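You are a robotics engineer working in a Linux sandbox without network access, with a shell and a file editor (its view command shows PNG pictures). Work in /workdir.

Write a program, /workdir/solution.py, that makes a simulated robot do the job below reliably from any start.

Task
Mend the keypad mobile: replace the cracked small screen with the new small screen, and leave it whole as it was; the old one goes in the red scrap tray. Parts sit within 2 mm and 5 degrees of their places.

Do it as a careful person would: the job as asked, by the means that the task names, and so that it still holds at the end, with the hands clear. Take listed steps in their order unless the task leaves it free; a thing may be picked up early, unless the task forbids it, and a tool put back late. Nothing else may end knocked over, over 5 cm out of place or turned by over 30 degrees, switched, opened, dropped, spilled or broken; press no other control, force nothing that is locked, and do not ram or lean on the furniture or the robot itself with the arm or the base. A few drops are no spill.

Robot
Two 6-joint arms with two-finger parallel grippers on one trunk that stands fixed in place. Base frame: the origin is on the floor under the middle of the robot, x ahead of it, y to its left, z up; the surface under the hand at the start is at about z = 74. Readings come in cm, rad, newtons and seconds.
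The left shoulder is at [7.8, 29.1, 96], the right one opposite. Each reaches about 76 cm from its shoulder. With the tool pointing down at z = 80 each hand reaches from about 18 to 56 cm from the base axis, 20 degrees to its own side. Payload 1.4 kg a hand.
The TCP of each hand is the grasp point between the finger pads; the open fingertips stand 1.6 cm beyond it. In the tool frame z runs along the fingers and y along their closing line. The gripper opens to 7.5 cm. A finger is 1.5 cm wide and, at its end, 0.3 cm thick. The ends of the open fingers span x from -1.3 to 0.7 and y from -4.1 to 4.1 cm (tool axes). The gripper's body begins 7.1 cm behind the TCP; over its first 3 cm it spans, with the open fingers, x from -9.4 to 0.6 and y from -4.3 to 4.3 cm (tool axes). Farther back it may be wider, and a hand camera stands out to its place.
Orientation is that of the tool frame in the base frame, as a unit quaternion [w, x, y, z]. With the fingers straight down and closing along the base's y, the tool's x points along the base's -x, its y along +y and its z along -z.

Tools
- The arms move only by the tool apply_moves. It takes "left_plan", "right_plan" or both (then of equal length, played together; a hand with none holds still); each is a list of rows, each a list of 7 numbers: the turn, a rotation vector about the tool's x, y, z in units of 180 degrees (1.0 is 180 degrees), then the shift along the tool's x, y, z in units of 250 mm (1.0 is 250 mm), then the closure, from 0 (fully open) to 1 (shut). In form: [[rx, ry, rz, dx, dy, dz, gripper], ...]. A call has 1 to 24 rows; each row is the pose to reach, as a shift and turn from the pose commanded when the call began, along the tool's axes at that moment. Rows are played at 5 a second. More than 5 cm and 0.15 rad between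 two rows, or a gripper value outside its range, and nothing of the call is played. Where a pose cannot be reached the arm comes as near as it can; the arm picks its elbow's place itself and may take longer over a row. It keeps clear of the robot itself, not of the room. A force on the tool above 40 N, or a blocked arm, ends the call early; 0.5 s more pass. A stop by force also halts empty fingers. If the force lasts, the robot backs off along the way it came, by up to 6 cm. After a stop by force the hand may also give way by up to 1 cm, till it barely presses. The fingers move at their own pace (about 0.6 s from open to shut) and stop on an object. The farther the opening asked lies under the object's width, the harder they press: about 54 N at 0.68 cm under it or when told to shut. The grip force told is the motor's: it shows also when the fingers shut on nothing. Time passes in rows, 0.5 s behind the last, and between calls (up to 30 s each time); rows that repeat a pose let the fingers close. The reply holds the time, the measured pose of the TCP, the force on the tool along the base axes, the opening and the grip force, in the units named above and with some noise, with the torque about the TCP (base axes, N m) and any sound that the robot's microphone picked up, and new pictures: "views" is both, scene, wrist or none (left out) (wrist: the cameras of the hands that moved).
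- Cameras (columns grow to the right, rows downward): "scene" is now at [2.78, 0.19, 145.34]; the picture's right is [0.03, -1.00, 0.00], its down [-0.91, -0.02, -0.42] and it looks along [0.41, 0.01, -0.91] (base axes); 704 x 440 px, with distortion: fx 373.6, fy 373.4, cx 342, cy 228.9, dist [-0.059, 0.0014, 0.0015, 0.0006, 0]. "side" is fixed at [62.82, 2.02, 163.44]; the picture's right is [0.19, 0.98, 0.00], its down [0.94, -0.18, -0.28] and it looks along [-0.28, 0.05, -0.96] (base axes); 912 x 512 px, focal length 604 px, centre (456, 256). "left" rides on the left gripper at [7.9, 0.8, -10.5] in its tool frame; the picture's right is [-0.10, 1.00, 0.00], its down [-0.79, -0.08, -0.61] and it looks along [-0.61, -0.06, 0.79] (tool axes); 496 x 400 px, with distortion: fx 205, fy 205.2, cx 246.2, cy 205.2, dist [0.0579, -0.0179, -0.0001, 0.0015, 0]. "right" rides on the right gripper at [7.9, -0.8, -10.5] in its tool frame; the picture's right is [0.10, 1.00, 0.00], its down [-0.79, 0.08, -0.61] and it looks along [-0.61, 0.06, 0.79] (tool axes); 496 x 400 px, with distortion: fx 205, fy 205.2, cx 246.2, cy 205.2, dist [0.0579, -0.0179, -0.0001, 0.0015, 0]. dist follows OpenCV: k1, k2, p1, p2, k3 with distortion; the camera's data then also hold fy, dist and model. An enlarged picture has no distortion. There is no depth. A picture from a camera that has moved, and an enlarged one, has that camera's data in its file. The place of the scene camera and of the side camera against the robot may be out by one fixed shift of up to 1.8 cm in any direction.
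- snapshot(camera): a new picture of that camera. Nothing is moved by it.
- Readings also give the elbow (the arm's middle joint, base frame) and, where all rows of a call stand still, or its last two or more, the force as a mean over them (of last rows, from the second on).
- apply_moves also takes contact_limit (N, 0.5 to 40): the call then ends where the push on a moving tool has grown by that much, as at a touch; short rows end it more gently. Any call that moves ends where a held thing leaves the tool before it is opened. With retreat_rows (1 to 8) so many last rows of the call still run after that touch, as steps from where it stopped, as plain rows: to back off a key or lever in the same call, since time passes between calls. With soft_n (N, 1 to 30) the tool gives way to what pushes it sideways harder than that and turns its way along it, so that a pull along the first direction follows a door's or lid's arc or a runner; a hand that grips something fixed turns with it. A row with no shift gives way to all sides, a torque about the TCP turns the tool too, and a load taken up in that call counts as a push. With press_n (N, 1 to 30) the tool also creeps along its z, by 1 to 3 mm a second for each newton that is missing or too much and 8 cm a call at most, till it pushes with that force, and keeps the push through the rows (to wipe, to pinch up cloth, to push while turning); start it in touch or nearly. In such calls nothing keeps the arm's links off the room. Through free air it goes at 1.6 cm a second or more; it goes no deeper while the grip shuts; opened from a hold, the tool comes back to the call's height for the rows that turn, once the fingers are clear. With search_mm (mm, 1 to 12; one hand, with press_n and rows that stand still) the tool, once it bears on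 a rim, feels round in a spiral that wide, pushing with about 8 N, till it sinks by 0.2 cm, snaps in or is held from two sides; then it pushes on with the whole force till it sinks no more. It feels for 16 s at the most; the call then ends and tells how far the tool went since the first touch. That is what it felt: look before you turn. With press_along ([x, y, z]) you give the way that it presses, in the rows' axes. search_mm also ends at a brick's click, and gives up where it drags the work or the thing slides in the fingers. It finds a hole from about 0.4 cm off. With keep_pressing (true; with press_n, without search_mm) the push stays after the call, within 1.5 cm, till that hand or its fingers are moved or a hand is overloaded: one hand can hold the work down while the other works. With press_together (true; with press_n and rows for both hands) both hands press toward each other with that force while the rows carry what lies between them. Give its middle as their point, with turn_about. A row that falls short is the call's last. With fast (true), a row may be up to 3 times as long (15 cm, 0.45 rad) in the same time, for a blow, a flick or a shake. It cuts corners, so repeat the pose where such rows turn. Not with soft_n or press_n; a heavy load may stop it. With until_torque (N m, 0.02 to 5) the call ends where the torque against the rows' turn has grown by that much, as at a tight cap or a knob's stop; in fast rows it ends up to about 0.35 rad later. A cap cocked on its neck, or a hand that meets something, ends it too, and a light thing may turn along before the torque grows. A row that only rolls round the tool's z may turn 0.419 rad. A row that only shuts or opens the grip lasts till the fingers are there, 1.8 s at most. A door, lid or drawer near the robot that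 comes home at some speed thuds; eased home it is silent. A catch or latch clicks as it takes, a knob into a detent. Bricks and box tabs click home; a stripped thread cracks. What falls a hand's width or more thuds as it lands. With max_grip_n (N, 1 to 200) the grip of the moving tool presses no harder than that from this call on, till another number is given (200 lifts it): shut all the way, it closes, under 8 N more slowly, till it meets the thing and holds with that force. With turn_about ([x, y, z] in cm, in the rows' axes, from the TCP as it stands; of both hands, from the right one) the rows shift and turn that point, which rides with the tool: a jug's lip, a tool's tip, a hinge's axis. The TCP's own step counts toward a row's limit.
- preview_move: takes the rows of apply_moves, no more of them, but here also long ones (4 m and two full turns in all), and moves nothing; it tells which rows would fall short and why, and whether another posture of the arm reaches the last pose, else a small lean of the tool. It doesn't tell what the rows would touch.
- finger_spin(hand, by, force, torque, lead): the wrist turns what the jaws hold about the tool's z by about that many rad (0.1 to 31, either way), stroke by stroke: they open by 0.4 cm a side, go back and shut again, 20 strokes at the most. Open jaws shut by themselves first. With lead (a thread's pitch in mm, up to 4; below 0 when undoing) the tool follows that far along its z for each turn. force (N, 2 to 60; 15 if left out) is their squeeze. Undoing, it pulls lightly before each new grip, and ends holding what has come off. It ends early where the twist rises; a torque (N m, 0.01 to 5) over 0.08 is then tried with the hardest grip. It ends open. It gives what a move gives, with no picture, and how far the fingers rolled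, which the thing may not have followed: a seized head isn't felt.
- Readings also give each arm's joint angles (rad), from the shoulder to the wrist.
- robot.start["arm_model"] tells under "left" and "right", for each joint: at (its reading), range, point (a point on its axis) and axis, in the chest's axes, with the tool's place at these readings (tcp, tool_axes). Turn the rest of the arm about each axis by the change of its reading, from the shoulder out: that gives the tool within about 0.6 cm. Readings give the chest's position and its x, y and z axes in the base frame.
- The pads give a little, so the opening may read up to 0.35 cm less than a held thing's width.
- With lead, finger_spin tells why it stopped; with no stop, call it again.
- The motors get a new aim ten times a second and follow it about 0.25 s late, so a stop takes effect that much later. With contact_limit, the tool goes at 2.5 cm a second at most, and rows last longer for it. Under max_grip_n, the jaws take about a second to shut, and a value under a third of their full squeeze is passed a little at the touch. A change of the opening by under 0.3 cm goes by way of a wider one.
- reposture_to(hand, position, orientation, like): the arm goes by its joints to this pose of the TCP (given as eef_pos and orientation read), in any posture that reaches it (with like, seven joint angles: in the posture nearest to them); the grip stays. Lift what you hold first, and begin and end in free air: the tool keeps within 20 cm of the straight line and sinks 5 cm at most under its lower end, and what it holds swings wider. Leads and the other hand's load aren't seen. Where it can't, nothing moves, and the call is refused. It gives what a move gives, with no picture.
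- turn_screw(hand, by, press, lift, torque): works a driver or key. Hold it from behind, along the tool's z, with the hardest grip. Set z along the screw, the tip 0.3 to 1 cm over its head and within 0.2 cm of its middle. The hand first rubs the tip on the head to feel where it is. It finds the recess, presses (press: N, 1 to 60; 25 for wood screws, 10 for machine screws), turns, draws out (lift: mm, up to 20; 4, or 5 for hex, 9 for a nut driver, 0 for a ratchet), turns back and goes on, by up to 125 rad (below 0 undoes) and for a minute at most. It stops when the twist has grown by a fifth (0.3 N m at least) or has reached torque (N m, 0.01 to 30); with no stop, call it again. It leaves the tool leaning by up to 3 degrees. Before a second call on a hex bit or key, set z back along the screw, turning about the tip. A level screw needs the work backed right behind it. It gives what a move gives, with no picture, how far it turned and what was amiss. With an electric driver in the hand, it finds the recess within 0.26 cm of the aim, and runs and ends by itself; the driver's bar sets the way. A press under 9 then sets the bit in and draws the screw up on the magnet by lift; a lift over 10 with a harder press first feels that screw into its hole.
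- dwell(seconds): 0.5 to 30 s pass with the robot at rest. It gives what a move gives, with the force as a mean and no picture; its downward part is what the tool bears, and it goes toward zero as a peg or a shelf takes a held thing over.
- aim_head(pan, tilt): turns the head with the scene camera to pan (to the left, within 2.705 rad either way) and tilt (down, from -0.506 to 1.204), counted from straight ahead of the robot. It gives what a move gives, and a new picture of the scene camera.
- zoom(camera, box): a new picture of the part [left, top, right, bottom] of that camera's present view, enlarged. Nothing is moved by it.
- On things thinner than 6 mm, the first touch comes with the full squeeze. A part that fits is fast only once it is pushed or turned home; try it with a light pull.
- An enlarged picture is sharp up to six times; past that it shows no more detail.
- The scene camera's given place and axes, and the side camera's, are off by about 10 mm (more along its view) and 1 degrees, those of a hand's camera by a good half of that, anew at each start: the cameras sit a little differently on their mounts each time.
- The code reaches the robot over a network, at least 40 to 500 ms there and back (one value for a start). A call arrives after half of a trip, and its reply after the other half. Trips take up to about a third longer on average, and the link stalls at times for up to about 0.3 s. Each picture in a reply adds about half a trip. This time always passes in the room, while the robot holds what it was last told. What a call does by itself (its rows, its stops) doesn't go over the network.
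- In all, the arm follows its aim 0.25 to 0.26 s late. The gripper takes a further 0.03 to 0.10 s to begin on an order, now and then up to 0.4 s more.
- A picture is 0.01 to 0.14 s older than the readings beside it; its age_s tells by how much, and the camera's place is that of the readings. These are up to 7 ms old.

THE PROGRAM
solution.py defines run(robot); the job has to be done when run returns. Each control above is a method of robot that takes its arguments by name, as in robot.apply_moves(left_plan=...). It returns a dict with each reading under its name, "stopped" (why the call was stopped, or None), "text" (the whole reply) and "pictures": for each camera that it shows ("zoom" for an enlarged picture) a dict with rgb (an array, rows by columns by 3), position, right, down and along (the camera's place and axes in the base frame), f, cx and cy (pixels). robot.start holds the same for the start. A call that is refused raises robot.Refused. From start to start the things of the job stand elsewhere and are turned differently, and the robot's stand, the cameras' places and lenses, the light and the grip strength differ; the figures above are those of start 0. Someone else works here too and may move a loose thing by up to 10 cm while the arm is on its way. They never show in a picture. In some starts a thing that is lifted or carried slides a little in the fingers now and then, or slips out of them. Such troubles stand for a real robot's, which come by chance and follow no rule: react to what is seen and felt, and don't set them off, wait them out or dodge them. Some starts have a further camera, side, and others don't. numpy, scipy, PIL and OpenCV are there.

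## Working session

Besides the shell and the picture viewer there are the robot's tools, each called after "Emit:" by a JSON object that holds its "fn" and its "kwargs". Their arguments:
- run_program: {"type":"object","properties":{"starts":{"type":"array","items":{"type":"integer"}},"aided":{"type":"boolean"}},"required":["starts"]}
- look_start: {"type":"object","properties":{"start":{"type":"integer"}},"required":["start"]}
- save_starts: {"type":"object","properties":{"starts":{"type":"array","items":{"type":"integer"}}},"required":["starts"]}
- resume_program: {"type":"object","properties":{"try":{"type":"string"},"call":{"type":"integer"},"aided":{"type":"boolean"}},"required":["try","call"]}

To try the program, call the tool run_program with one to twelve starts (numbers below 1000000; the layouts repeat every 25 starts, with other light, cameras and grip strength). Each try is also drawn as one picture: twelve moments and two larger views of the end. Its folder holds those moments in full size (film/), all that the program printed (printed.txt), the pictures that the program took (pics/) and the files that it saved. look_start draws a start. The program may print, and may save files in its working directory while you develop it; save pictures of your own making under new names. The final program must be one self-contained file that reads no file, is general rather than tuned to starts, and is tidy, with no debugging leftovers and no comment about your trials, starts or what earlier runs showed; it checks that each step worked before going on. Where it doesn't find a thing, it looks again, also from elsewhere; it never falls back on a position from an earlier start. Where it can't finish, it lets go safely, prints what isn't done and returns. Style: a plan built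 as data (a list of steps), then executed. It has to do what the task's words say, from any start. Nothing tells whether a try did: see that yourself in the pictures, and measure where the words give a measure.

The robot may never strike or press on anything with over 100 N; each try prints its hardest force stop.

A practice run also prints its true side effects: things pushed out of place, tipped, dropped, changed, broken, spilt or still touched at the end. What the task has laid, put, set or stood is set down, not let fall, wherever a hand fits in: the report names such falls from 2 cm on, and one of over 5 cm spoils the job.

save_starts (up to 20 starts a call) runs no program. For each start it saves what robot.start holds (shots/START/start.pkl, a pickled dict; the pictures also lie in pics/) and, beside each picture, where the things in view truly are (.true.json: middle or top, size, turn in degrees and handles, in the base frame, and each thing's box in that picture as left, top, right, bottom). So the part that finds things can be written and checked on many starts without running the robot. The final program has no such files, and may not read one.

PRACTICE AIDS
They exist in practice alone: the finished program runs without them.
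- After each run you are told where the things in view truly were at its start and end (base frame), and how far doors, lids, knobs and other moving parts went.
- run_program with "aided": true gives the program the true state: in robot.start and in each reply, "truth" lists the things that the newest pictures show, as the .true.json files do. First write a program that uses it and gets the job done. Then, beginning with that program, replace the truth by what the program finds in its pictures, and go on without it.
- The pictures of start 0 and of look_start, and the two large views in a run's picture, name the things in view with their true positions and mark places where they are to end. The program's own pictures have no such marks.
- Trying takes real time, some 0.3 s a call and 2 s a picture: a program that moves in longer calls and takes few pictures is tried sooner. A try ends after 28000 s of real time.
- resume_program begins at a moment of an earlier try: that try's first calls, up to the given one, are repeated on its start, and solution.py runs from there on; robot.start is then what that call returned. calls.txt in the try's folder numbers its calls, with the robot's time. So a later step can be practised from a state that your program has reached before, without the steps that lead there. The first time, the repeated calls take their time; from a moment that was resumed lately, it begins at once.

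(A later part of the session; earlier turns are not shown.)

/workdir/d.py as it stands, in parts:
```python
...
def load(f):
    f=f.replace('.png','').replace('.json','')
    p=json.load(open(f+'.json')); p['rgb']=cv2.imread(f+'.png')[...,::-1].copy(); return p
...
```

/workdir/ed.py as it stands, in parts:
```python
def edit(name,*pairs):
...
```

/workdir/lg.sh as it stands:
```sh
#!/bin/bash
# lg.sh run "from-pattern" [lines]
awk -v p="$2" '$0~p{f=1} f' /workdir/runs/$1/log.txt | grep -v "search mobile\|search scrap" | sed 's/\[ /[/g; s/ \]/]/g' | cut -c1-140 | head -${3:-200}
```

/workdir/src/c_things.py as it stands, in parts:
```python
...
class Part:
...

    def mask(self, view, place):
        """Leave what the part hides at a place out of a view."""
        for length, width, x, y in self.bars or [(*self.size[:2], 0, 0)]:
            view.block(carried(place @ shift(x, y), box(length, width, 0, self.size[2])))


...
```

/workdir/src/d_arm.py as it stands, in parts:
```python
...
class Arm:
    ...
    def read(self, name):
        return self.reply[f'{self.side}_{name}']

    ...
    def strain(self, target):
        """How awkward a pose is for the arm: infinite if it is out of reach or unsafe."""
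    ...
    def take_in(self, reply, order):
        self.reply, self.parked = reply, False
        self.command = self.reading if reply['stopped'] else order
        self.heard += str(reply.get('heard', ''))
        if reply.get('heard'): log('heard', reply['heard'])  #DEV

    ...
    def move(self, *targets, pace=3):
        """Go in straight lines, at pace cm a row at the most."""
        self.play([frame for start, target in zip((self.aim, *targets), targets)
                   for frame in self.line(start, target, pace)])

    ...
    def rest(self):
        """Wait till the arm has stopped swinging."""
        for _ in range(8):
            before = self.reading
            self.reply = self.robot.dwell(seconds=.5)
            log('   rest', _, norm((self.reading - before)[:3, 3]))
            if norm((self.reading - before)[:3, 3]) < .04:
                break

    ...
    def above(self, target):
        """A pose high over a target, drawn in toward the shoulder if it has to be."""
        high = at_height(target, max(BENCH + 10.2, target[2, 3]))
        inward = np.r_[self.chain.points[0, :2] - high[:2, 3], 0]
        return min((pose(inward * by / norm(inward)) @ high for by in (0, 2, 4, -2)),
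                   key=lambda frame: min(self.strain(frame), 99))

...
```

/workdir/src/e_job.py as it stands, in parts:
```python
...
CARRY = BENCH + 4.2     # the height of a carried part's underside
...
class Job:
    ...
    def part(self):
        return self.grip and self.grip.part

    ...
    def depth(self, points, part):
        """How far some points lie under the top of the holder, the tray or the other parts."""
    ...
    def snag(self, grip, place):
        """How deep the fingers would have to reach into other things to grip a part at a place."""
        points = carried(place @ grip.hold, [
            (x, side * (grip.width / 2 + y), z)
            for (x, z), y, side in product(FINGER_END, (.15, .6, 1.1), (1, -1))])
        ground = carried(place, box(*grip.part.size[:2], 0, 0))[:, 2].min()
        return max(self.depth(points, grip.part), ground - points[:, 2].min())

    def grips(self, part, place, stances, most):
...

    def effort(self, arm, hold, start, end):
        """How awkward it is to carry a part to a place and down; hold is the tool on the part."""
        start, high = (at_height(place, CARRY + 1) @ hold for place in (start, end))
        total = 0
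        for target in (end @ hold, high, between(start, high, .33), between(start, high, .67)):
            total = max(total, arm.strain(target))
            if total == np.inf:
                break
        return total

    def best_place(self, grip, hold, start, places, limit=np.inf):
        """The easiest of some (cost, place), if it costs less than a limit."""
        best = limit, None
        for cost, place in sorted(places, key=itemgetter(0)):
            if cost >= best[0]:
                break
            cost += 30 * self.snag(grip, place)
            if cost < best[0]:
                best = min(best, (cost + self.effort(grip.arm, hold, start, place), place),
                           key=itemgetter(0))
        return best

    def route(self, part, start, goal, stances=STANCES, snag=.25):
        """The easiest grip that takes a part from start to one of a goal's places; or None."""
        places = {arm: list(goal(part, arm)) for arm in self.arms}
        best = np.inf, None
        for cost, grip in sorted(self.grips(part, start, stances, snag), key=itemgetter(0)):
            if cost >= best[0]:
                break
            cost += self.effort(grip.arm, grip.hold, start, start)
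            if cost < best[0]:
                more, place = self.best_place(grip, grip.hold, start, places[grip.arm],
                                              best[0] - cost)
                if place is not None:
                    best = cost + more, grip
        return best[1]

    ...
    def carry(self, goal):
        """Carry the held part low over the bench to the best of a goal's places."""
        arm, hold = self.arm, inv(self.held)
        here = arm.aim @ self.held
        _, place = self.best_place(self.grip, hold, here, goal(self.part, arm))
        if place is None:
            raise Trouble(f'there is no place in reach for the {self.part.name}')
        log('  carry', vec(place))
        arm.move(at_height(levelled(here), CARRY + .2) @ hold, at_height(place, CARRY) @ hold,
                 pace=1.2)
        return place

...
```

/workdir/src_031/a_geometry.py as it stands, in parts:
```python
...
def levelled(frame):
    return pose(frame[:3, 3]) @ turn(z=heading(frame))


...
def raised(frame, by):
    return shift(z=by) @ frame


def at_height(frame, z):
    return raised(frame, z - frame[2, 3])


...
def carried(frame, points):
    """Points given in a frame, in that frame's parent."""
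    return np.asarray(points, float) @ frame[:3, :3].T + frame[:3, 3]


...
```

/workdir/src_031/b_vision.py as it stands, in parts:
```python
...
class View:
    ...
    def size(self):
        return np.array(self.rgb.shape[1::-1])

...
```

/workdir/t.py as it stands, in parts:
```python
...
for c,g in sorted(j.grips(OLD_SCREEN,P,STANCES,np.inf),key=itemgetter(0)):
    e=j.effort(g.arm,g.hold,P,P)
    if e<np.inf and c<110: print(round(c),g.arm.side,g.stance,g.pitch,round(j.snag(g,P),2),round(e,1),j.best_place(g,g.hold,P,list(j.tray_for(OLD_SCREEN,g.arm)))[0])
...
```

Emit:
{"fn": "resume_program", "kwargs": {"try": "runs/032_start417", "call": 120}}

```text
start 417: the program ran to its end; ended at 239 s after 6 calls; force stops 0; side effects: kp cracked is still touched; picture: runs/033_start417/film.png
truly, at the start (base frame, cm): keypad middle [43.6, 0.5, 76.2], turned -45.0 degrees; new small screen middle [28.2, 4.8, 75.2], turned -42.0 degrees; front cover middle [45.5, 2.3, 76.0], turned -45.0 degrees; cracked small screen middle [47.3, 4.2, 76.0], turned -45.0 degrees; scrap top [54.7, -6.9, 74.4], turned -45.0 degrees; fingerprint sensor plate middle [30.1, 24.4, 75.0], turned -47.0 degrees; charging port board middle [26.4, 20.7, 75.2], turned -48.0 degrees; parts mat middle [34.1, 11.3, 74.5], turned -42.0 degrees; small main board middle [33.9, 28.2, 75.2], turned -43.0 degrees; earpiece middle [22.7, 17.0, 75.2], turned -42.0 degrees; parts mat middle [23.6, 23.5, 74.5], turned -45.0 degrees; twin camera middle [21.7, 27.6, 75.3], turned -49.0 degrees; compact battery middle [26.9, 32.9, 75.3], turned -47.0 degrees; vibration motor middle [19.2, 13.5, 75.2], turned -48.0 degrees; loudspeaker middle [17.8, 23.7, 75.2], turned -42.0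 degrees; red scrap tray middle [54.7, -6.9, 75.1], turned -45.0 degrees
truly, at the end (base frame, cm): keypad middle [43.6, 0.5, 76.2], turned -45.0 degrees; new small screen middle [28.2, 4.8, 75.2], turned -42.0 degrees; screen clip middle [50.5, 13.2, 74.2], turned -45.0 degrees; front cover middle [36.3, -7.7, 74.5], turned -45.0 degrees; cracked small screen middle [51.8, -4.9, 79.1], turned -19.0 degrees; scrap top [54.7, -6.9, 74.4], turned -45.0 degrees; red scrap tray middle [54.7, -6.9, 75.1], turned -45.0 degrees; parts mat middle [34.1, 11.3, 74.5], turned -42.0 degrees; leaflet middle [67.7, 25.0, 87.3], turned -58.0 degrees; charging port board middle [26.4, 20.7, 75.2], turned -48.0 degrees; earpiece middle [22.7, 17.0, 75.2], turned -42.0 degrees; fingerprint sensor plate middle [30.1, 24.4, 75.0], turned -47.0 degrees; vibration motor middle [19.2, 13.5, 75.2], turned -48.0 degrees; small main board middle [33.9, 28.2, 75.2], turned -43.0 degrees; parts mat middle [23.6, 23.5, 74.5], turned -45.0 degrees; twin camera middle [21.7, 27.6, 75.3], turned -49.0 degrees
pos: [51.11, -5.73, 82.04]
left_orientation: [0.062, -0.581, 0.786, -0.2]
left_force: [3.1, -3.9, -0.9]
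left_ft_torque: [-0.03, 0.03, -0.01]
left_opening: 3.3
left_grip_force: 20.4
left_joint angles: [0.592, 0.906, 0.0, 1.264, 0.55, 1.553, 1.869]
left_elbow: [24.99, 17.23, 112.21]
right_eef_pos: [28.06, -34.08, 100.0]
right_orientation: [-0.001, 0.0, 1.0, -0.003]
right_force: [-0.1, -0.1, -0.4]
right_ft_torque: [-0.01, -0.02, 0.01]
right_opening: 7.49
right_grip_force: 0.1
right_joint angles: [-0.15, -0.014, 0.0, 1.761, 1.396, 1.576, -0.15]
right_elbow: [7.57, -30.26, 122.01]
left joints allow a turn about the tool's z of: [4.014, -0.175]
chest position: [-0.01, 0.0, 95.99]
chest axes: [[1.0, 0.0, 0.0], [0.0, 1.0, 0.0], [0.0, 0.0, 1.0]]
head pan, tilt: [0.0, 1.051]
stops so far: 1
{'stopped': None, 't': 236.6, 'left_eef_pos': [51.11, -5.73, 82.04], 'left_orientation': [0.062, -0.581, 0.786, -0.2], 'left_force': [3.1, -3.9, -0.9], 'left_ft_torque': [-0.03, 0.03, -0.01], 'left_opening': 3.3, 'left_grip_force': 20.4, 'left_joint angles': [0.592, 0.906, 0.0, 1.264, 0.55, 1.553, 1.869], 'left_elbow': [24.99, 17.23, 112.21], 'right_eef_pos': [28.06, -34.08, 100.0], 'right_orientation': [-0.001, 0.0, 1.0, -0.003], 'right_force': [-0.1, -0.1, -0.4], 'right_ft_torque': [-0.01, -0.02, 0.01], 'right_opening': 7.49, 'right_grip_force': 0.1, 'right_joint angles': [-0.15, -0.014, 0.0, 1.761, 1.396, 1.576, -0.15], 'right_elbow': [7.57, -30.26, 122.01], "left joints allow a turn about the tool's z of": [4.014, -0.175], 'chest position': [-0.01, 0.0, 95.99], 'chest axes': [[1.0, 0.0, 0.0], [0.0, 1.0, 0.0], [0.0, 0.0, 1.0]], 'head pan, tilt': [0.0, 1.051], 'stops so far': 1}
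t: 239.2
left_eef_pos: [51.16, -5.69, 82.04]
left_orientation: [0.061, -0.582, 0.786, -0.2]
left_force: [1.3, -0.6, 0.4]
left_mean force: [1.91, -1.37, -0.11]
left_ft_torque: [0.01, 0.03, 0.0]
left_opening: 3.3
left_grip_force: 20.2
left_joint angles: [0.59, 0.908, 0.0, 1.262, 0.55, 1.553, 1.869]
left_elbow: [24.74, 17.2, 111.9]
right_eef_pos: [28.06, -34.08, 100.0]
right_orientation: [-0.001, 0.0, 1.0, -0.003]
right_force: [-0.1, 0.3, -0.5]
right_mean force: [-0.12, 0.1, -0.11]
right_ft_torque: [-0.01, 0.07, -0.02]
right_opening: 7.49
right_grip_force: 0.0
right_joint angles: [-0.15, -0.014, 0.0, 1.761, 1.396, 1.576, -0.15]
right_elbow: [7.57, -30.26, 122.01]
chest position: [-0.01, 0.0, 95.99]
chest axes: [[1.0, 0.0, 0.0], [0.0, 1.0, 0.0], [0.0, 0.0, 1.0]]
head pan, tilt: [0.0, 1.051]
stops so far: 1
```

```bash
cd /workdir && grep -v "^right_\|^chest\|^head\|^{\|ft_torque\|opening\|grip_force" runs/033_start417/printed.txt | cut -c1-600; grep "^{" runs/033_start417/printed.txt | cut -c1-330
```

```text
t: 227.3
left_eef_pos: [53.71, -7.23, 81.17]
left_orientation: [0.075, -0.577, 0.781, -0.229]
left_force: [0.3, 0.2, 0.8]
left_mean force: [-0.25, 0.19, -0.16]
left_joint angles: [0.59, 1.002, 0.0, 1.152, 0.501, 1.557, 1.864]
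left_elbow: [26.24, 16.53, 110.33]
>> t: 229.1
left_eef_pos: [53.51, -7.17, 83.32]
left_orientation: [0.073, -0.577, 0.782, -0.224]
left_force: [0.0, -0.3, 0.3]
left_joint angles: [0.59, 0.97, 0.0, 1.117, 0.578, 1.557, 1.866]
left_elbow: [25.69, 16.65, 111.12]
left joints allow a turn about the tool's z of: [1.222, -0.175]
>> t: 231.3
left_eef_pos: [57.73, -10.48, 85.0]
left_orientation: [0.078, -0.574, 0.779, -0.24]
left_force: [-2.6, 1.7, 0.7]
left_joint angles: [0.597, 1.34, 0.0, 0.342, 0.951, 1.559, 1.871]
left_elbow: [28.89, 14.48, 101.82]
left hand out of reach, approached as far as the arm can: row 8 (row 8: the arm is stretched; short by 0.3 cm and 0.0 rad)
left joints allow a turn about the tool's z of: [0.0, 0.0]
t: 234.0
left_eef_pos: [55.47, -8.95, 80.02]
left_orientation: [0.053, -0.584, 0.79, -0.179]
left_force: [-4.7, 3.6, -0.1]
left_mean force: [-11.86, 8.37, 1.65]
left_joint angles: [0.595, 1.326, 0.0, 0.508, 0.934, 1.552, 1.873]
left_elbow: [28.84, 14.4, 102.76]
stops so far: 1
stopped (left hand): the arm was blocked (hand on something outside); the commanded pose is now the measured one
>> t: 236.6
left_eef_pos: [51.11, -5.73, 82.04]
left_orientation: [0.062, -0.581, 0.786, -0.2]
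left_force: [3.1, -3.9, -0.9]
left_joint angles: [0.592, 0.906, 0.0, 1.264, 0.55, 1.553, 1.869]
left_elbow: [24.99, 17.23, 112.21]
left joints allow a turn about the tool's z of: [4.014, -0.175]
stops so far: 1
t: 239.2
left_eef_pos: [51.16, -5.69, 82.04]
left_orientation: [0.061, -0.582, 0.786, -0.2]
left_force: [1.3, -0.6, 0.4]
left_mean force: [1.91, -1.37, -0.11]
left_joint angles: [0.59, 0.908, 0.0, 1.262, 0.55, 1.553, 1.869]
left_elbow: [24.74, 17.2, 111.9]
stops so far: 1
{'stopped': None, 't': 229.1, 'left_eef_pos': [53.51, -7.17, 83.32], 'left_orientation': [0.073, -0.577, 0.782, -0.224], 'left_force': [0.0, -0.3, 0.3], 'left_ft_torque': [-0.04, -0.01, -0.05], 'left_opening': 3.3, 'left_grip_force': 20.7, 'left_joint angles': [0.59, 0.97, 0.0, 1.117, 0.578, 1.557, 1.866], 'left_elbow': [25.69, 
{'stopped': None, 't': 231.3, 'left_eef_pos': [57.73, -10.48, 85.0], 'left_orientation': [0.078, -0.574, 0.779, -0.24], 'left_force': [-2.6, 1.7, 0.7], 'left_ft_torque': [-0.03, -0.05, -0.01], 'left_opening': 3.3, 'left_grip_force': 20.4, 'left_joint angles': [0.597, 1.34, 0.0, 0.342, 0.951, 1.559, 1.871], 'left_elbow': [28.89, 
{'stopped': None, 't': 236.6, 'left_eef_pos': [51.11, -5.73, 82.04], 'left_orientation': [0.062, -0.581, 0.786, -0.2], 'left_force': [3.1, -3.9, -0.9], 'left_ft_torque': [-0.03, 0.03, -0.01], 'left_opening': 3.3, 'left_grip_force': 20.4, 'left_joint angles': [0.592, 0.906, 0.0, 1.264, 0.55, 1.553, 1.869], 'left_elbow': [24.99, 1
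```

```bash
cd /workdir && cat > /tmp/e2.py <<'EOF'
exec(open('/workdir/ed.py').read())
edit('d_arm.py',
"""            self.reply = self.robot.dwell(seconds=.5)
""","""            self.take_in(self.robot.dwell(seconds=.5), self.command)
""",
"for by in (0, 2, 4, -2))","for by in (0, 2, 4, -2, 7))")
edit('e_job.py',
"""        arm.move(at_height(levelled(here), CARRY + .2) @ hold, at_height(place, CARRY) @ hold,
                 pace=1.2)
""","""        arm.move(*(self.aloft(self.part, frame) @ hold for frame in (here, place)), pace=1.2)
""",
('    def effort(', '        total = 0'),
'''    def aloft(self, part, place):
        """A part over a place, at the height at which it is carried."""
        return raised(place, CARRY - part.lowest(place))

    def effort(self, grip, hold, start, end):
        """How awkward it is to carry a part to a place and down; hold is the tool on the part."""
        start, high = (raised(self.aloft(grip.part, place), .7) @ hold for place in (start, end))
''',
"total = max(total, arm.strain(target))","total = max(total, grip.arm.strain(target))",
"self.effort(grip.arm, hold, start, place)","self.effort(grip, hold, start, place)",
"self.effort(grip.arm, grip.hold, start, start)","self.effort(grip, grip.hold, start, start)",
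"""        ground = carried(place, box(*grip.part.size[:2], 0, 0))[:, 2].min()
        return max(self.depth(points, grip.part), ground - points[:, 2].min())
""","""        return max(self.depth(points, grip.part), grip.part.lowest(place) - points[:, 2].min())
""")
edit('c_things.py',
"""    def mask(self, view, place):""",'''    def lowest(self, place):
        return carried(place, box(*self.size[:2], 0, 0))[:, 2].min()

    def mask(self, view, place):''')
EOF
python3 /tmp/e2.py; sed -i 's/j.effort(g.arm,/j.effort(g,/g' t.py; python3 t.py | sed -n 3,8p; python3 - <<'EOF'
import pickle
s=pickle.load(open('/workdir/shots/18/start.pkl','rb')); print(s['arm_model']['left']['range'])
EOF
python3 make.py dev few.py
```

```text
[ 2.085 -6.43   0.5   19.578  0.145  0.035] [ 2.245  6.484  0.5   19.578  0.154  0.087]
49 left (-90, 0) 42 0.0 1.8 3.1817334028927102
51 left (-90, 0.25) 42 0.07 3.6 4.697056109005793
51 left (-90, -0.25) 42 0.0 1.1 2.422899873163496
('left', (-90, 0), 42) 1.6257822513580322

[[-2.58309, 3.01942], [-1.53589, 2.05949], [0.0, 0.0], [0.03491, 3.05433], [-1.53589, 1.53589], [0.03491, 3.10669], [-2.05949, 2.05949]]
```

Emit:
{"fn": "run_program", "kwargs": {"starts": [417,423]}}

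```text
start 417: the program ran to its end; ended at 1025 s after 422 calls; force stops 0; side effects: none; picture: runs/034_start417/film.png
truly, at the start (base frame, cm): keypad middle [43.6, 0.5, 76.2], turned -45.0 degrees; new small screen middle [28.2, 4.8, 75.2], turned -42.0 degrees; front cover middle [45.5, 2.3, 76.0], turned -45.0 degrees; cracked small screen middle [47.3, 4.2, 76.0], turned -45.0 degrees; scrap top [54.7, -6.9, 74.4], turned -45.0 degrees; fingerprint sensor plate middle [30.1, 24.4, 75.0], turned -47.0 degrees; charging port board middle [26.4, 20.7, 75.2], turned -48.0 degrees; parts mat middle [34.1, 11.3, 74.5], turned -42.0 degrees; small main board middle [33.9, 28.2, 75.2], turned -43.0 degrees; earpiece middle [22.7, 17.0, 75.2], turned -42.0 degrees; parts mat middle [23.6, 23.5, 74.5], turned -45.0 degrees; twin camera middle [21.7, 27.6, 75.3], turned -49.0 degrees; compact battery middle [26.9, 32.9, 75.3], turned -47.0 degrees; vibration motor middle [19.2, 13.5, 75.2], turned -48.0 degrees; loudspeaker middle [17.8, 23.7, 75.2], turned -42.0 degrees; red scrap tray middle [54.7, -6.9, 75.1], turned -45.0 degrees
truly, at the end (base frame, cm): keypad middle [43.6, 0.5, 76.2], turned -45.0 degrees; new small screen middle [47.3, 4.1, 76.0], turned -45.0 degrees; screen clip middle [47.3, 4.2, 76.1], turned -45.0 degrees; front cover middle [45.5, 2.3, 76.0], turned -45.0 degrees; cracked small screen middle [54.0, -5.2, 74.6], turned -18.0 degrees; scrap top [54.7, -6.9, 74.4], turned -45.0 degrees; compact battery middle [26.9, 32.9, 75.3], turned -47.0 degrees; twin camera middle [21.7, 27.6, 75.3], turned -49.0 degrees; small main board middle [33.9, 28.2, 75.2], turned -43.0 degrees; fingerprint sensor plate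 middle [30.1, 24.4, 75.0], turned -47.0 degrees; parts mat middle [23.6, 23.5, 74.5], turned -45.0 degrees; charging port board middle [26.4, 20.7, 75.2], turned -48.0 degrees; loudspeaker middle [17.8, 23.7, 75.2], turned -42.0 degrees; leaflet middle [33.0, 57.0, 87.3], turned -45.0 degrees; earpiece middle [22.7, 17.0, 75.2], turned -42.0 degrees; vibration motor middle [19.2, 13.5, 75.2], turned -48.0 degrees
Trouble: stopped in row 16 (left hand): the held thing left the tool; the commanded pose is now the measured one
Trouble: stopped in row 23 (left hand): the held thing left the tool; the commanded pose is now the measured one
Trouble: the screen clip does not go home
Trouble: stopped in row 4 (left hand): the held thing left the tool; the commanded pose is now the measured one

start 423: the program ran to its end; ended at 958 s after 421 calls; force stops 0; side effects: none; picture: runs/034_start423/film.png
truly, at the start (base frame, cm): keypad middle [43.6, 0.5, 76.2], turned -45.0 degrees; new small screen middle [36.0, 11.0, 75.2], turned -51.0 degrees; front cover middle [45.5, 2.3, 76.0], turned -45.0 degrees; cracked small screen middle [47.3, 4.2, 76.0], turned -45.0 degrees; scrap top [54.7, -6.9, 74.4], turned -45.0 degrees; earpiece middle [22.7, 17.0, 75.2], turned -42.0 degrees; vibration motor middle [19.2, 13.5, 75.2], turned -48.0 degrees; charging port board middle [26.4, 20.7, 75.2], turned -48.0 degrees; fingerprint sensor plate middle [30.1, 24.4, 75.0], turned -47.0 degrees; loudspeaker middle [17.8, 23.7, 75.2], turned -42.0 degrees; parts mat middle [23.6, 23.5, 74.5], turned -45.0 degrees; twin camera middle [21.7, 27.6, 75.3], turned -49.0 degrees; parts mat middle [42.8, 16.6, 74.5], turned -51.0 degrees; small main board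 middle [33.9, 28.2, 75.2], turned -43.0 degrees; compact battery middle [26.9, 32.9, 75.3], turned -47.0 degrees; red scrap tray middle [54.7, -6.9, 75.1], turned -45.0 degrees
truly, at the end (base frame, cm): keypad middle [43.6, 0.5, 76.2], turned -45.0 degrees; new small screen middle [47.3, 4.2, 76.0], turned -45.0 degrees; screen clip middle [47.9, 6.2, 76.0], turned -46.0 degrees; front cover middle [35.6, -6.8, 74.5], turned -45.0 degrees; cracked small screen middle [54.8, -7.1, 74.6], turned -20.0 degrees; scrap top [54.6, -6.9, 74.4], turned -45.0 degrees; compact battery middle [26.9, 32.9, 75.3], turned -47.0 degrees; twin camera middle [21.7, 27.6, 75.3], turned -49.0 degrees; fingerprint sensor plate middle [30.1, 24.4, 75.0], turned -47.0 degrees; small main board middle [33.9, 28.2, 75.2], turned -43.0 degrees; parts mat middle [23.6, 23.5, 74.5], turned -45.0 degrees; charging port board middle [26.4, 20.7, 75.2], turned -48.0 degrees; loudspeaker middle [17.8, 23.7, 75.2], turned -42.0 degrees; earpiece middle [22.7, 17.0, 75.2], turned -42.0 degrees; vibration motor middle [19.2, 13.5, 75.2], turned -48.0 degrees; leaflet middle [33.0, 57.0, 87.3], turned -45.0 degrees
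Trouble: stopped in row 10 (left hand): the held thing left the tool; the commanded pose is now the measured one
Trouble: the screen clip was not found
Trouble: the screen clip was not found
Not done: click on the screen clip; click on the front cover
```

```bash
cd /workdir && ./lg.sh 034_start417 "==== put in the new" 260 | grep -v "^rest\|^settle\|align"
```

```text
==== put in the new screen
grip new screen left (0, 0) 0 True
mount [-0.17 -0.38 -0.32 0.16 -0.3 -0.38] 0.94
bias [1.62 -1.16 -0.4] [3.39 3.38 -1.3]
grip new screen left (0, 0) 0 True
#60 #61 see new screen 1.0 [-0.69 -0.49 -0.4 0.42 1.32 -0.14]
#62 see new screen 1.0 [-0.07 -0.06 -0.01 -0.21 0.04 -0.04]
#63 see new screen 1.0 [-0.01 -0.01 0.04 0.13 0.05 0.05]
shut -0.08 15.0 [-0.03 -0.03 0.03] [0.04 0.03 -0.03]
lift 2.2 1.93 [-0.7, -0.7, -0.7] 3.32
#64 #65 held new screen 1.0 0.78 0.78 [0.06 0.02 -0.03 -0.99 -0.73 0.16]
carry [47.89 3.1 75.8 0. 0. 45.09]
#66 #67 held new screen 0.92 0.72 0.72 [-0.01 -0. 0.02 -0.08 0.17 0.]
ease [0.04 -0.03 0.12] [-0.8, 0.3, 1.3]
pushed 0.15 [0. -0.05 -0.03]
#72 seated new screen 0.98 [0.03 -0.04 -0.06 0.23 0.02 -0.01]
==== click on the screen clip
grip screen clip left (0, 0) 0 True
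#74 #75 see screen clip 0.94 [0.08 -0.38 -0.05 -0.4 1.77 0.11]
#76 see screen clip 0.9 [0.15 -0. -0.04 0.14 -0.35 0.14]
#77 see screen clip 0.87 [0.04 0. -0.02 -0.19 0.17 -0.2]
shut -0.07 24.6 [-0.01 0.03 0.05] [0.01 -0.06 -0.12]
lift 2.2 1.67 [0.0, -0.6, -0.7] 3.68
#78 #79 held screen clip 0.8 0.48 0.48 [0.06 -0.03 0.01 0.12 -0.45 -0.19]
carry [47.89 3.1 75.95 0. 0. 45.09]
#80 #81 held screen clip 0.8 0.51 0.53 [-0.02 -0.02 0.04 0.08 0.21 -0.02]
TROUBLE stopped in row 23 (left hand): the held thing left the tool; the commanded pose is now the measured one
grip screen clip left (0, 0) 0 True
mount [-0.16 -0.38 -0.32 0.16 -0.29 -0.38] 1.0
bias [1.24 -0.58 -0.38] [3.35 3.18 -1.33]
grip screen clip left (0, 0) 0 True
#93 #94 see screen clip 0.92 [0.11 0.68 -0.29 -4.83 -0.8 -1.66]
#95 see screen clip 0.77 [0.03 -0. -0.05 0.5 -0.21 0.21]
#96 see screen clip 0.78 [-0.06 -0.02 -0. -0.04 0. -0.16]
shut -0.06 24.6 [0.02 -0.07 -0.03] [-0.07 0.02 0.03]
lift 2.2 1.75 [-0.7, 0.3, 0.3] 3.69
#97 #98 held screen clip 0.75 0.48 0.53 [-0.04 0.09 0.09 0.59 0.13 -1.24]
carry [47.53 3.68 75.95 0. 0. 45.06]
#99 #100 held screen clip 0.86 0.46 0.53 [-0.14 -0. 0.24 3.56 1.37 1.13]
ease [0.08 -0.09 1.03] [-0.3, 0.4, 2.5]
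pushed 0.35 [-0.01 -0.14 0.68]
ease [0.12 -0.17 1.34] [-0.3, 1.0, 5.0]
pushed 0.7 [-0.05 -0.24 0.64]
ease [0.13 -0.23 1.98] [-0.8, 0.9, 7.6]
pushed 1.4 [-0.08 -0.28 0.58]
#104 #105 held screen clip 0.84 0.54 0.52 [0.02 -0.04 -0.01 -0.59 -0.07 -0.66]
ease [0.12 -0.2 0.93] [0.4, 0.4, 3.9]
pushed 0.35 [0. -0.01 0.59]
ease [0.1 -0.21 1.25] [-0.8, 0.2, 4.2]
pushed 0.7 [-0.03 -0.01 0.56]
ease [0.06 -0.26 1.89] [-1.5, 1.4, 5.7]
pushed 1.4 [-0.1 -0.03 0.49]
#109 #110 held screen clip 0.82 0.52 0.54 [0. 0. 0.01 -0.46 0.05 -0.09]
ease [0.09 -0.23 0.96] [0.3, 0.8, 2.9]
pushed 0.35 [0.02 -0.01 0.61]
ease [0.05 -0.28 1.26] [0.1, 0.6, 4.3]
pushed 0.7 [-0.06 -0.03 0.57]
ease [0.06 -0.32 1.89] [-1.3, 0.7, 7.4]
pushed 1.4 [-0.09 -0.07 0.49]
#114 #115 held screen clip 0.79 0.54 0.53 [0.01 -0.02 0.04 -0.31 -0.08 -0.09]
ease [0.06 -0.25 0.95] [-0.5, -0.2, 2.2]
pushed 0.35 [-0.01 -0.01 0.6]
ease [0.05 -0.21 1.25] [-2.9, 0.6, 3.5]
pushed 0.7 [-0. 0.02 0.55]
ease [-0.03 -0.3 1.87] [-1.1, 1.0, 7.0]
pushed 1.4 [-0.13 0.01 0.48]
TROUBLE the screen clip does not go home
carry [29. -6. 74. 0. 0. 18.53]
TROUBLE stopped in row 4 (left hand): the held thing left the tool; the commanded pose is now the measured one
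grip screen clip left (0, 0) 0 True
mount [-0.12 -0.37 -0.39 0.14 -0.31 -0.37] 0.95
bias [1.44 -0.84 -0.48] [3.49 3.47 -1.22]
grip screen clip left (0, 0) 0 True
#126 #127 see screen clip 0.93 [0.22 -0.45 0.14 -0.4 1.05 2.47]
#128 see screen clip 0.91 [0.09 -0.01 -0.03 0.31 -0.13 0.26]
#129 see screen clip 0.86 [-0.01 -0.04 -0.01 0.01 0.33 -0.26]
shut -0.08 25.0 [-0. -0.05 0.] [0. 0.05 -0.]
lift 2.2 1.79 [-0.4, -0.1, -0.6] 3.67
#130 #131 held screen clip 0.69 0.45 0.43 [-0.02 0.07 0.07 -0.6 0.2 -0.26]
carry [47.66 3.37 75.95 0. 0. 45.05]
#132 #133 held screen clip 0.8 0.54 0.56 [-0.02 -0.01 0.04 0.26 0.14 0.19]
ease [0.11 -0.1 0.61] [-0.5, 1.1, 2.1]
pushed 0.35 [0.01 -0.16 0.26]
ease [0.26 -0.23 0.95] [0.0, 0.3, 3.2]
pushed 0.7 [0.01 -0.38 0.25]
ease [0.35 -0.39 1.6] [0.1, 0.3, 4.4]
pushed 1.4 [-0.03 -0.57 0.2]
#137 #138 held screen clip 0.74 0.53 0.57 [0.02 -0.11 -0.03 -0.46 -1.12 -0.55]
ease [0.18 -0.15 0.49] [0.2, 0.0, 1.6]
pushed 0.35 [0.03 0.11 0.14]
ease [0.26 -0.16 0.83] [0.3, -0.7, 2.9]
pushed 0.7 [0.08 0.03 0.12]
ease [0.23 -0.27 1.44] [-0.6, 0.8, 4.4]
pushed 1.4 [-0.03 -0.03 0.04]
#142 #143 held screen clip 0.79 0.53 0.56 [0.02 0.05 0.06 0.53 -0.47 0.58]
ease [0.07 -0.24 0.57] [3.8, -0.7, 1.5]
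pushed 0.35 [-0.11 0.12 0.22]
ease [0.2 -0.17 0.89] [0.1, -0.5, 2.4]
pushed 0.7 [0.03 0.07 0.19]
heard snap
ease [0.27 -0.19 1.16] [-0.4, 0.8, 3.2]
pushed 1.4 [0.06 -0.01 -0.24]
#148 seated screen clip 0.85 [-0.01 0. 0.02 0.24 -0.04 0.32]
==== click on the front cover
grip front cover left (0, 0) 0 True
#150 #151 see front cover 0.99 [-0.08 -0.05 -0.02 0.06 1.75 0.16]
#152 see front cover 1.0 [0.09 -0.07 -0.02 0.02 0.02 0.16]
#153 see front cover 0.99 [-0.05 -0. 0.05 0.1 -0.09 -0.08]
shut -0.06 25.1 [0.02 -0.03 -0.05] [0. -0.01 -0.02]
lift 2.2 1.73 [0.9, -0.7, -0.6] 4.74
#154 #155 held front cover 0.96 0.51 0.51 [-0. 0.03 -0.06 -0.01 0.02 -0.03]
carry [45.82 1.53 75.6 0. 0. 45.05]
#156 #157 held front cover 0.91 0.53 0.53 [-0.02 0.01 0.01 -0.29 0.33 0.06]
ease [0.03 -0.04 0.41] [-1.1, 0.2, 1.6]
pushed 0.35 [-0.01 -0.05 0.06]
heard snap
ease [0. -0.04 0.6] [1.9, -0.9, 2.0]
pushed 0.7 [-0.03 -0.03 -0.1]
#162 seated front cover 0.98 [0. -0.01 -0.01 0.06 0.12 0.01]
```

```bash
cd /workdir && ./lg.sh 034_start423 "==== click on the screen" 200 | grep -v "^rest\|align"
```

```text
==== click on the screen clip
grip screen clip left (0, 0) 0 True
#65 #66 see screen clip 0.92 [0.15 0.06 -0.15 0.11 0.11 0.14]
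#67 see screen clip 0 [-0.92 -0.51 -0.15 -0. 0. -2.5]
grip screen clip left (0, 0) 0 True
#68 #69 see screen clip 0.02 [1.97 1.03 -0.81 -0.27 0.18 -1.15]
#70 search screen clip False 1 0.99 [27.3 1.55 74.13 0.02 0.37 41.1]
#71 search screen clip False 1 0.87 [27.27 1.56 74.11 -0.02 0.44 41.16]
grip screen clip left (0, 0) 0 True
#72 #73 see screen clip 0.88 [-0.45 0.13 0.02 -0.77 1.36 0.02]
#74 see screen clip 0.94 [0.01 -0.04 0.11 0.8 0.56 0.16]
settle [-0.06 0.06 -0.07]
#75 see screen clip 0.8 [0.02 -0. -0.08 0.5 -0.48 -0.01]
settle [0.02 0.02 0.02]
shut -0.09 29.7 [0.03 -0. 0.02] [-0.04 0. -0.02]
lift 2.2 1.89 [-0.1, -0.2, 0.3] 3.66
#76 #77 held screen clip 0.84 0.57 0.57 [0.11 -0. -0.03 -0.25 -0.27 0.03]
carry [50.17 6.46 75.95 0. 0. 45.96]
#78 #79 held screen clip 0.77 0.51 0.43 [-0.01 -0.02 -0.01 0.31 0.1 0.19]
TROUBLE stopped in row 10 (left hand): the held thing left the tool; the commanded pose is now the measured one
carry [28. 6. 74. 0. 0. 41.3]
touch -0.9 [2.09 1.83 1.51 1.18 0.91 0.61 0.26 -0.02 -0.07 -0.09] [-0.2, 1.1, 5.3]
grip screen clip left (0, 0) 0 True
mount [0.02 0.56 0.01 -0.02 -0.59 0.66] 1.0
bias [3.4 2.86 -0.42] [3.25 2.95 -0.82]
grip screen clip left (0, 0) 0 True
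#89 #90 see screen clip 0 [1.28 -0.26 -1.1 0. 0. -8.]
#91 search screen clip False 1 0.32 [27.18 -8.79 74.96 0.17 0.38 135.42]
#92 search screen clip False 7 0.0 [27.22 11.48 78.12 14.36 18.07 -136.63]
#93 search screen clip True 7 0.13 [22.22 8.82 77.92 0.89 18.51 -83.96]
#94 search screen clip True 1 0.45 [35.38 -5.73 73.99 -0.11 0.14 -133.83]
#95 search screen clip True 1 0.21 [36.38 -5.71 73.31 1.73 -1.34 136.11]
#96 search screen clip True 1 0.17 [-0.82 4.2 75. -0. 0. 128.57]
#97 search screen clip True 1 0.5 [36.7 -17.77 73.99 -0.03 -0.06 -134.02]
#98 search screen clip True 1 0.35 [36.66 -17.76 73.96 -0.08 0.04 -134.01]
#99 search screen clip True 1 0.37 [28.47 35.79 73.95 -0.07 0.11 134.01]
#100 search screen clip True 1 0.39 [28.72 35.23 74.35 -0.25 0.39 133.92]
#101 search screen clip True 1 0.58 [51.2 7.39 73.8 -1.6 -0.24 -133.64]
#102 search screen clip True 1 0.62 [51.12 7.22 73.55 -0.33 0.21 46.1]
#103 search screen clip True 1 0 [-5.83 -28.25 74. -0. -0. -180.]
#104 search screen clip True 1 0.08 [11.48 37.81 75.01 0.01 -0.03 46.96]
#105 search screen clip True 1 0.39 [57.94 -4.11 73.99 1.53 0.67 71.34]
#106 search screen clip True 1 0.22 [58.04 -4.19 73.91 2.66 1.4 71.67]
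#107 search screen clip True 1 0.24 [61.58 30.43 75.06 0.1 -0.03 -48.57]
#108 search screen clip True 1 0.04 [24.91 -30. 73.96 -0.13 0.07 -134.14]
#109 search screen clip True 1 0.05 [82.32 17.25 73.81 -0.34 1.28 -156.49]
#110 search screen clip True 1 0.26 [13.35 -40.62 74.01 0.19 0.2 -8.06]
#111 search screen clip True 1 0.0 [56.15 -46.92 75.31 -3.11 -0.02 -0.98]
#112 search screen clip True 1 0.0 [60.74 -6.26 73.96 -0.14 0.36 -133.61]
#113 search screen clip True 1 0.23 [64.3 33.26 75.07 -1.05 -0.02 -156.59]
#114 search screen clip True 1 0.14 [64.57 -46.89 74.95 1.03 -0.5 -1.03]
#115 search screen clip False 7 0.0 [34.08 7.36 76.88 -1.73 -17.4 34.76]
#116 search screen clip False 7 0.0 [24.04 4.1 75.48 -8.54 -16.32 -41.82]
#117 search screen clip False 7 0.06 [34.61 6.25 74.88 14.27 3.93 50.78]
#118 search screen clip False 1 0.39 [43.75 0.95 75. 0.1 0.06 137.07]
#119 search screen clip False 1 0.31 [44.32 1.67 75.17 0.9 0.04 -43.68]
#120 search screen clip False 1 0.42 [34.43 -5.57 75.37 -0.08 0.14 -133.42]
#121 search screen clip False 1 0.42 [34.73 -5.33 76.08 -0.39 0.74 -43.68]
#122 search screen clip False 1 0.51 [42.91 -2.9 74.94 0.21 -0.46 -132.04]
#123 search screen clip False 1 0.38 [42.85 -2.89 75.14 -0.32 -2.13 46.83]
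#124 search screen clip False 1 0.79 [50.4 7.61 74.59 0.56 0.31 -133.65]
#125 search screen clip False 1 0.55 [50.09 7.31 75.23 0.27 -0.32 -134.24]
#126 search screen clip False 1 0.33 [42.14 5.03 75.04 -0.21 -0.07 45.66]
#127 search screen clip False 1 0.41 [60.08 -2.61 73.67 -0.1 0.42 73.44]
#128 search screen clip False 1 0.47 [60.64 -1.97 72.62 1.81 -1.2 -107.83]
TROUBLE the screen clip was not found
grip screen clip left (0, 0) 0 True
#134 #135 see screen clip 0 [1.42 -0.57 -1.1 0. 0. -4.]
#136 search screen clip False 1 0.34 [26.66 -8.31 74.01 0.1 0.28 135.64]
#137 search screen clip False 7 0.0 [26.83 11.33 77.82 15.28 18.05 -136.72]
#138 search screen clip True 7 0.14 [23.98 8.06 73.4 -0.25 -21.58 -89.77]
#139 search screen clip True 1 0.37 [39.76 8.88 73.98 -0.04 -0.03 -139.55]
#140 search screen clip True 1 0.24 [40.05 9.06 73.52 0.14 -0.07 -139.56]
#141 search screen clip True 1 0.22 [0.23 0.19 74.01 -0. 0. 67.76]
#142 search screen clip True 1 0.22 [37.51 -20.04 75. -0.21 0.05 -133.96]
#143 search screen clip True 1 0.37 [28.79 34.38 73.98 0.22 -0.12 -45.95]
#144 search screen clip True 1 0.35 [28.91 34.58 73.56 0.77 -0.76 -46.2]
#145 search screen clip True 1 0.54 [50.45 5.69 75.28 1.44 0.76 -133.31]
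#146 search screen clip True 1 0.59 [50.01 5.68 75.82 -1.23 -0.32 45.56]
#147 search screen clip True 1 0 [-3.07 -4.25 74. -0. -0. -127.74]
#148 search screen clip True 1 0.09 [11.79 39.82 73.98 0.03 -0.54 -169.31]
#149 search screen clip True 1 0.32 [58.2 -5.61 74.04 -0.41 1.54 -108.31]
#150 search screen clip True 1 0.39 [58.72 31.65 74.03 0.08 0.38 129.48]
#151 search screen clip True 1 0.33 [58.61 31.61 74.03 -0.05 -0.03 -42.37]
#152 search screen clip True 1 0.23 [17.81 -41.82 74.01 -0.11 -0.12 -18.59]
#153 search screen clip True 1 0.04 [82.67 16.03 74.01 0.32 -0.11 -155.06]
#154 search screen clip True 1 0.2 [9.58 -40.34 73.83 0.63 0.39 73.73]
#155 search screen clip True 1 0.02 [61.57 -37.39 74.98 -0.01 -0. -44.1]
#156 search screen clip True 1 0.1 [63.83 -4.74 73.99 -0.05 0.08 -134.03]
#157 search screen clip True 1 0.3 [64.71 31.98 74.98 -0.97 0.19 -155.7]
#158 search screen clip True 1 0.26 [62.94 -38.72 75. -0.21 -0.23 136.22]
#159 search screen clip False 7 0.1 [24.55 3.41 73.58 10.31 -15.05 -42.95]
#160 search screen clip False 7 0.02 [23.67 4.38 73.23 10.03 -16.16 -40.13]
#161 search screen clip False 7 0.16 [34.51 6.32 74.91 14.7 4.3 51.25]
#162 search screen clip False 1 0.3 [40.29 -2.73 73.56 -0.13 -0.04 -45.13]
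#163 search screen clip False 1 0.19 [37.95 -2.57 75.18 0.2 0. -133.47]
#164 search screen clip False 1 0.4 [42.12 -19.96 73.97 -0.04 -0.01 137.83]
#165 search screen clip False 1 0.42 [42.13 -20.03 74.35 -0.07 -0.14 136.66]
#166 search screen clip False 1 0.8 [50.17 7.6 74.92 -0.35 0.48 45.79]
#167 search screen clip False 1 0.53 [49.96 7.36 75.31 0.28 -0.34 -134.12]
#168 search screen clip False 1 0.76 [50.78 9.25 75.12 0.22 -0.63 142.5]
#169 search screen clip False 1 0.46 [50.79 9.33 75.21 0.8 -0.91 142.63]
#170 search screen clip False 1 0.4 [60.01 -2.68 73.69 -0.48 -0.05 -106.22]
#171 search screen clip False 1 0.48 [60.57 -1.93 72.62 -1.25 -1.58 72.07]
TROUBLE the screen clip was not found
```

```bash
cd /workdir && cat sr.py; python3 sr.py 3 1.2 034_start417:97,98,99,100,104,114
```

```text
exec(open('/workdir/d.py').read())
n,k=int(sys.argv[1]),float(sys.argv[2])
sheet([showrec(pk(a.split(':')[0],int(i)),k) for a in sys.argv[3:] for i in a.split(':')[1].split(',')],n)
```

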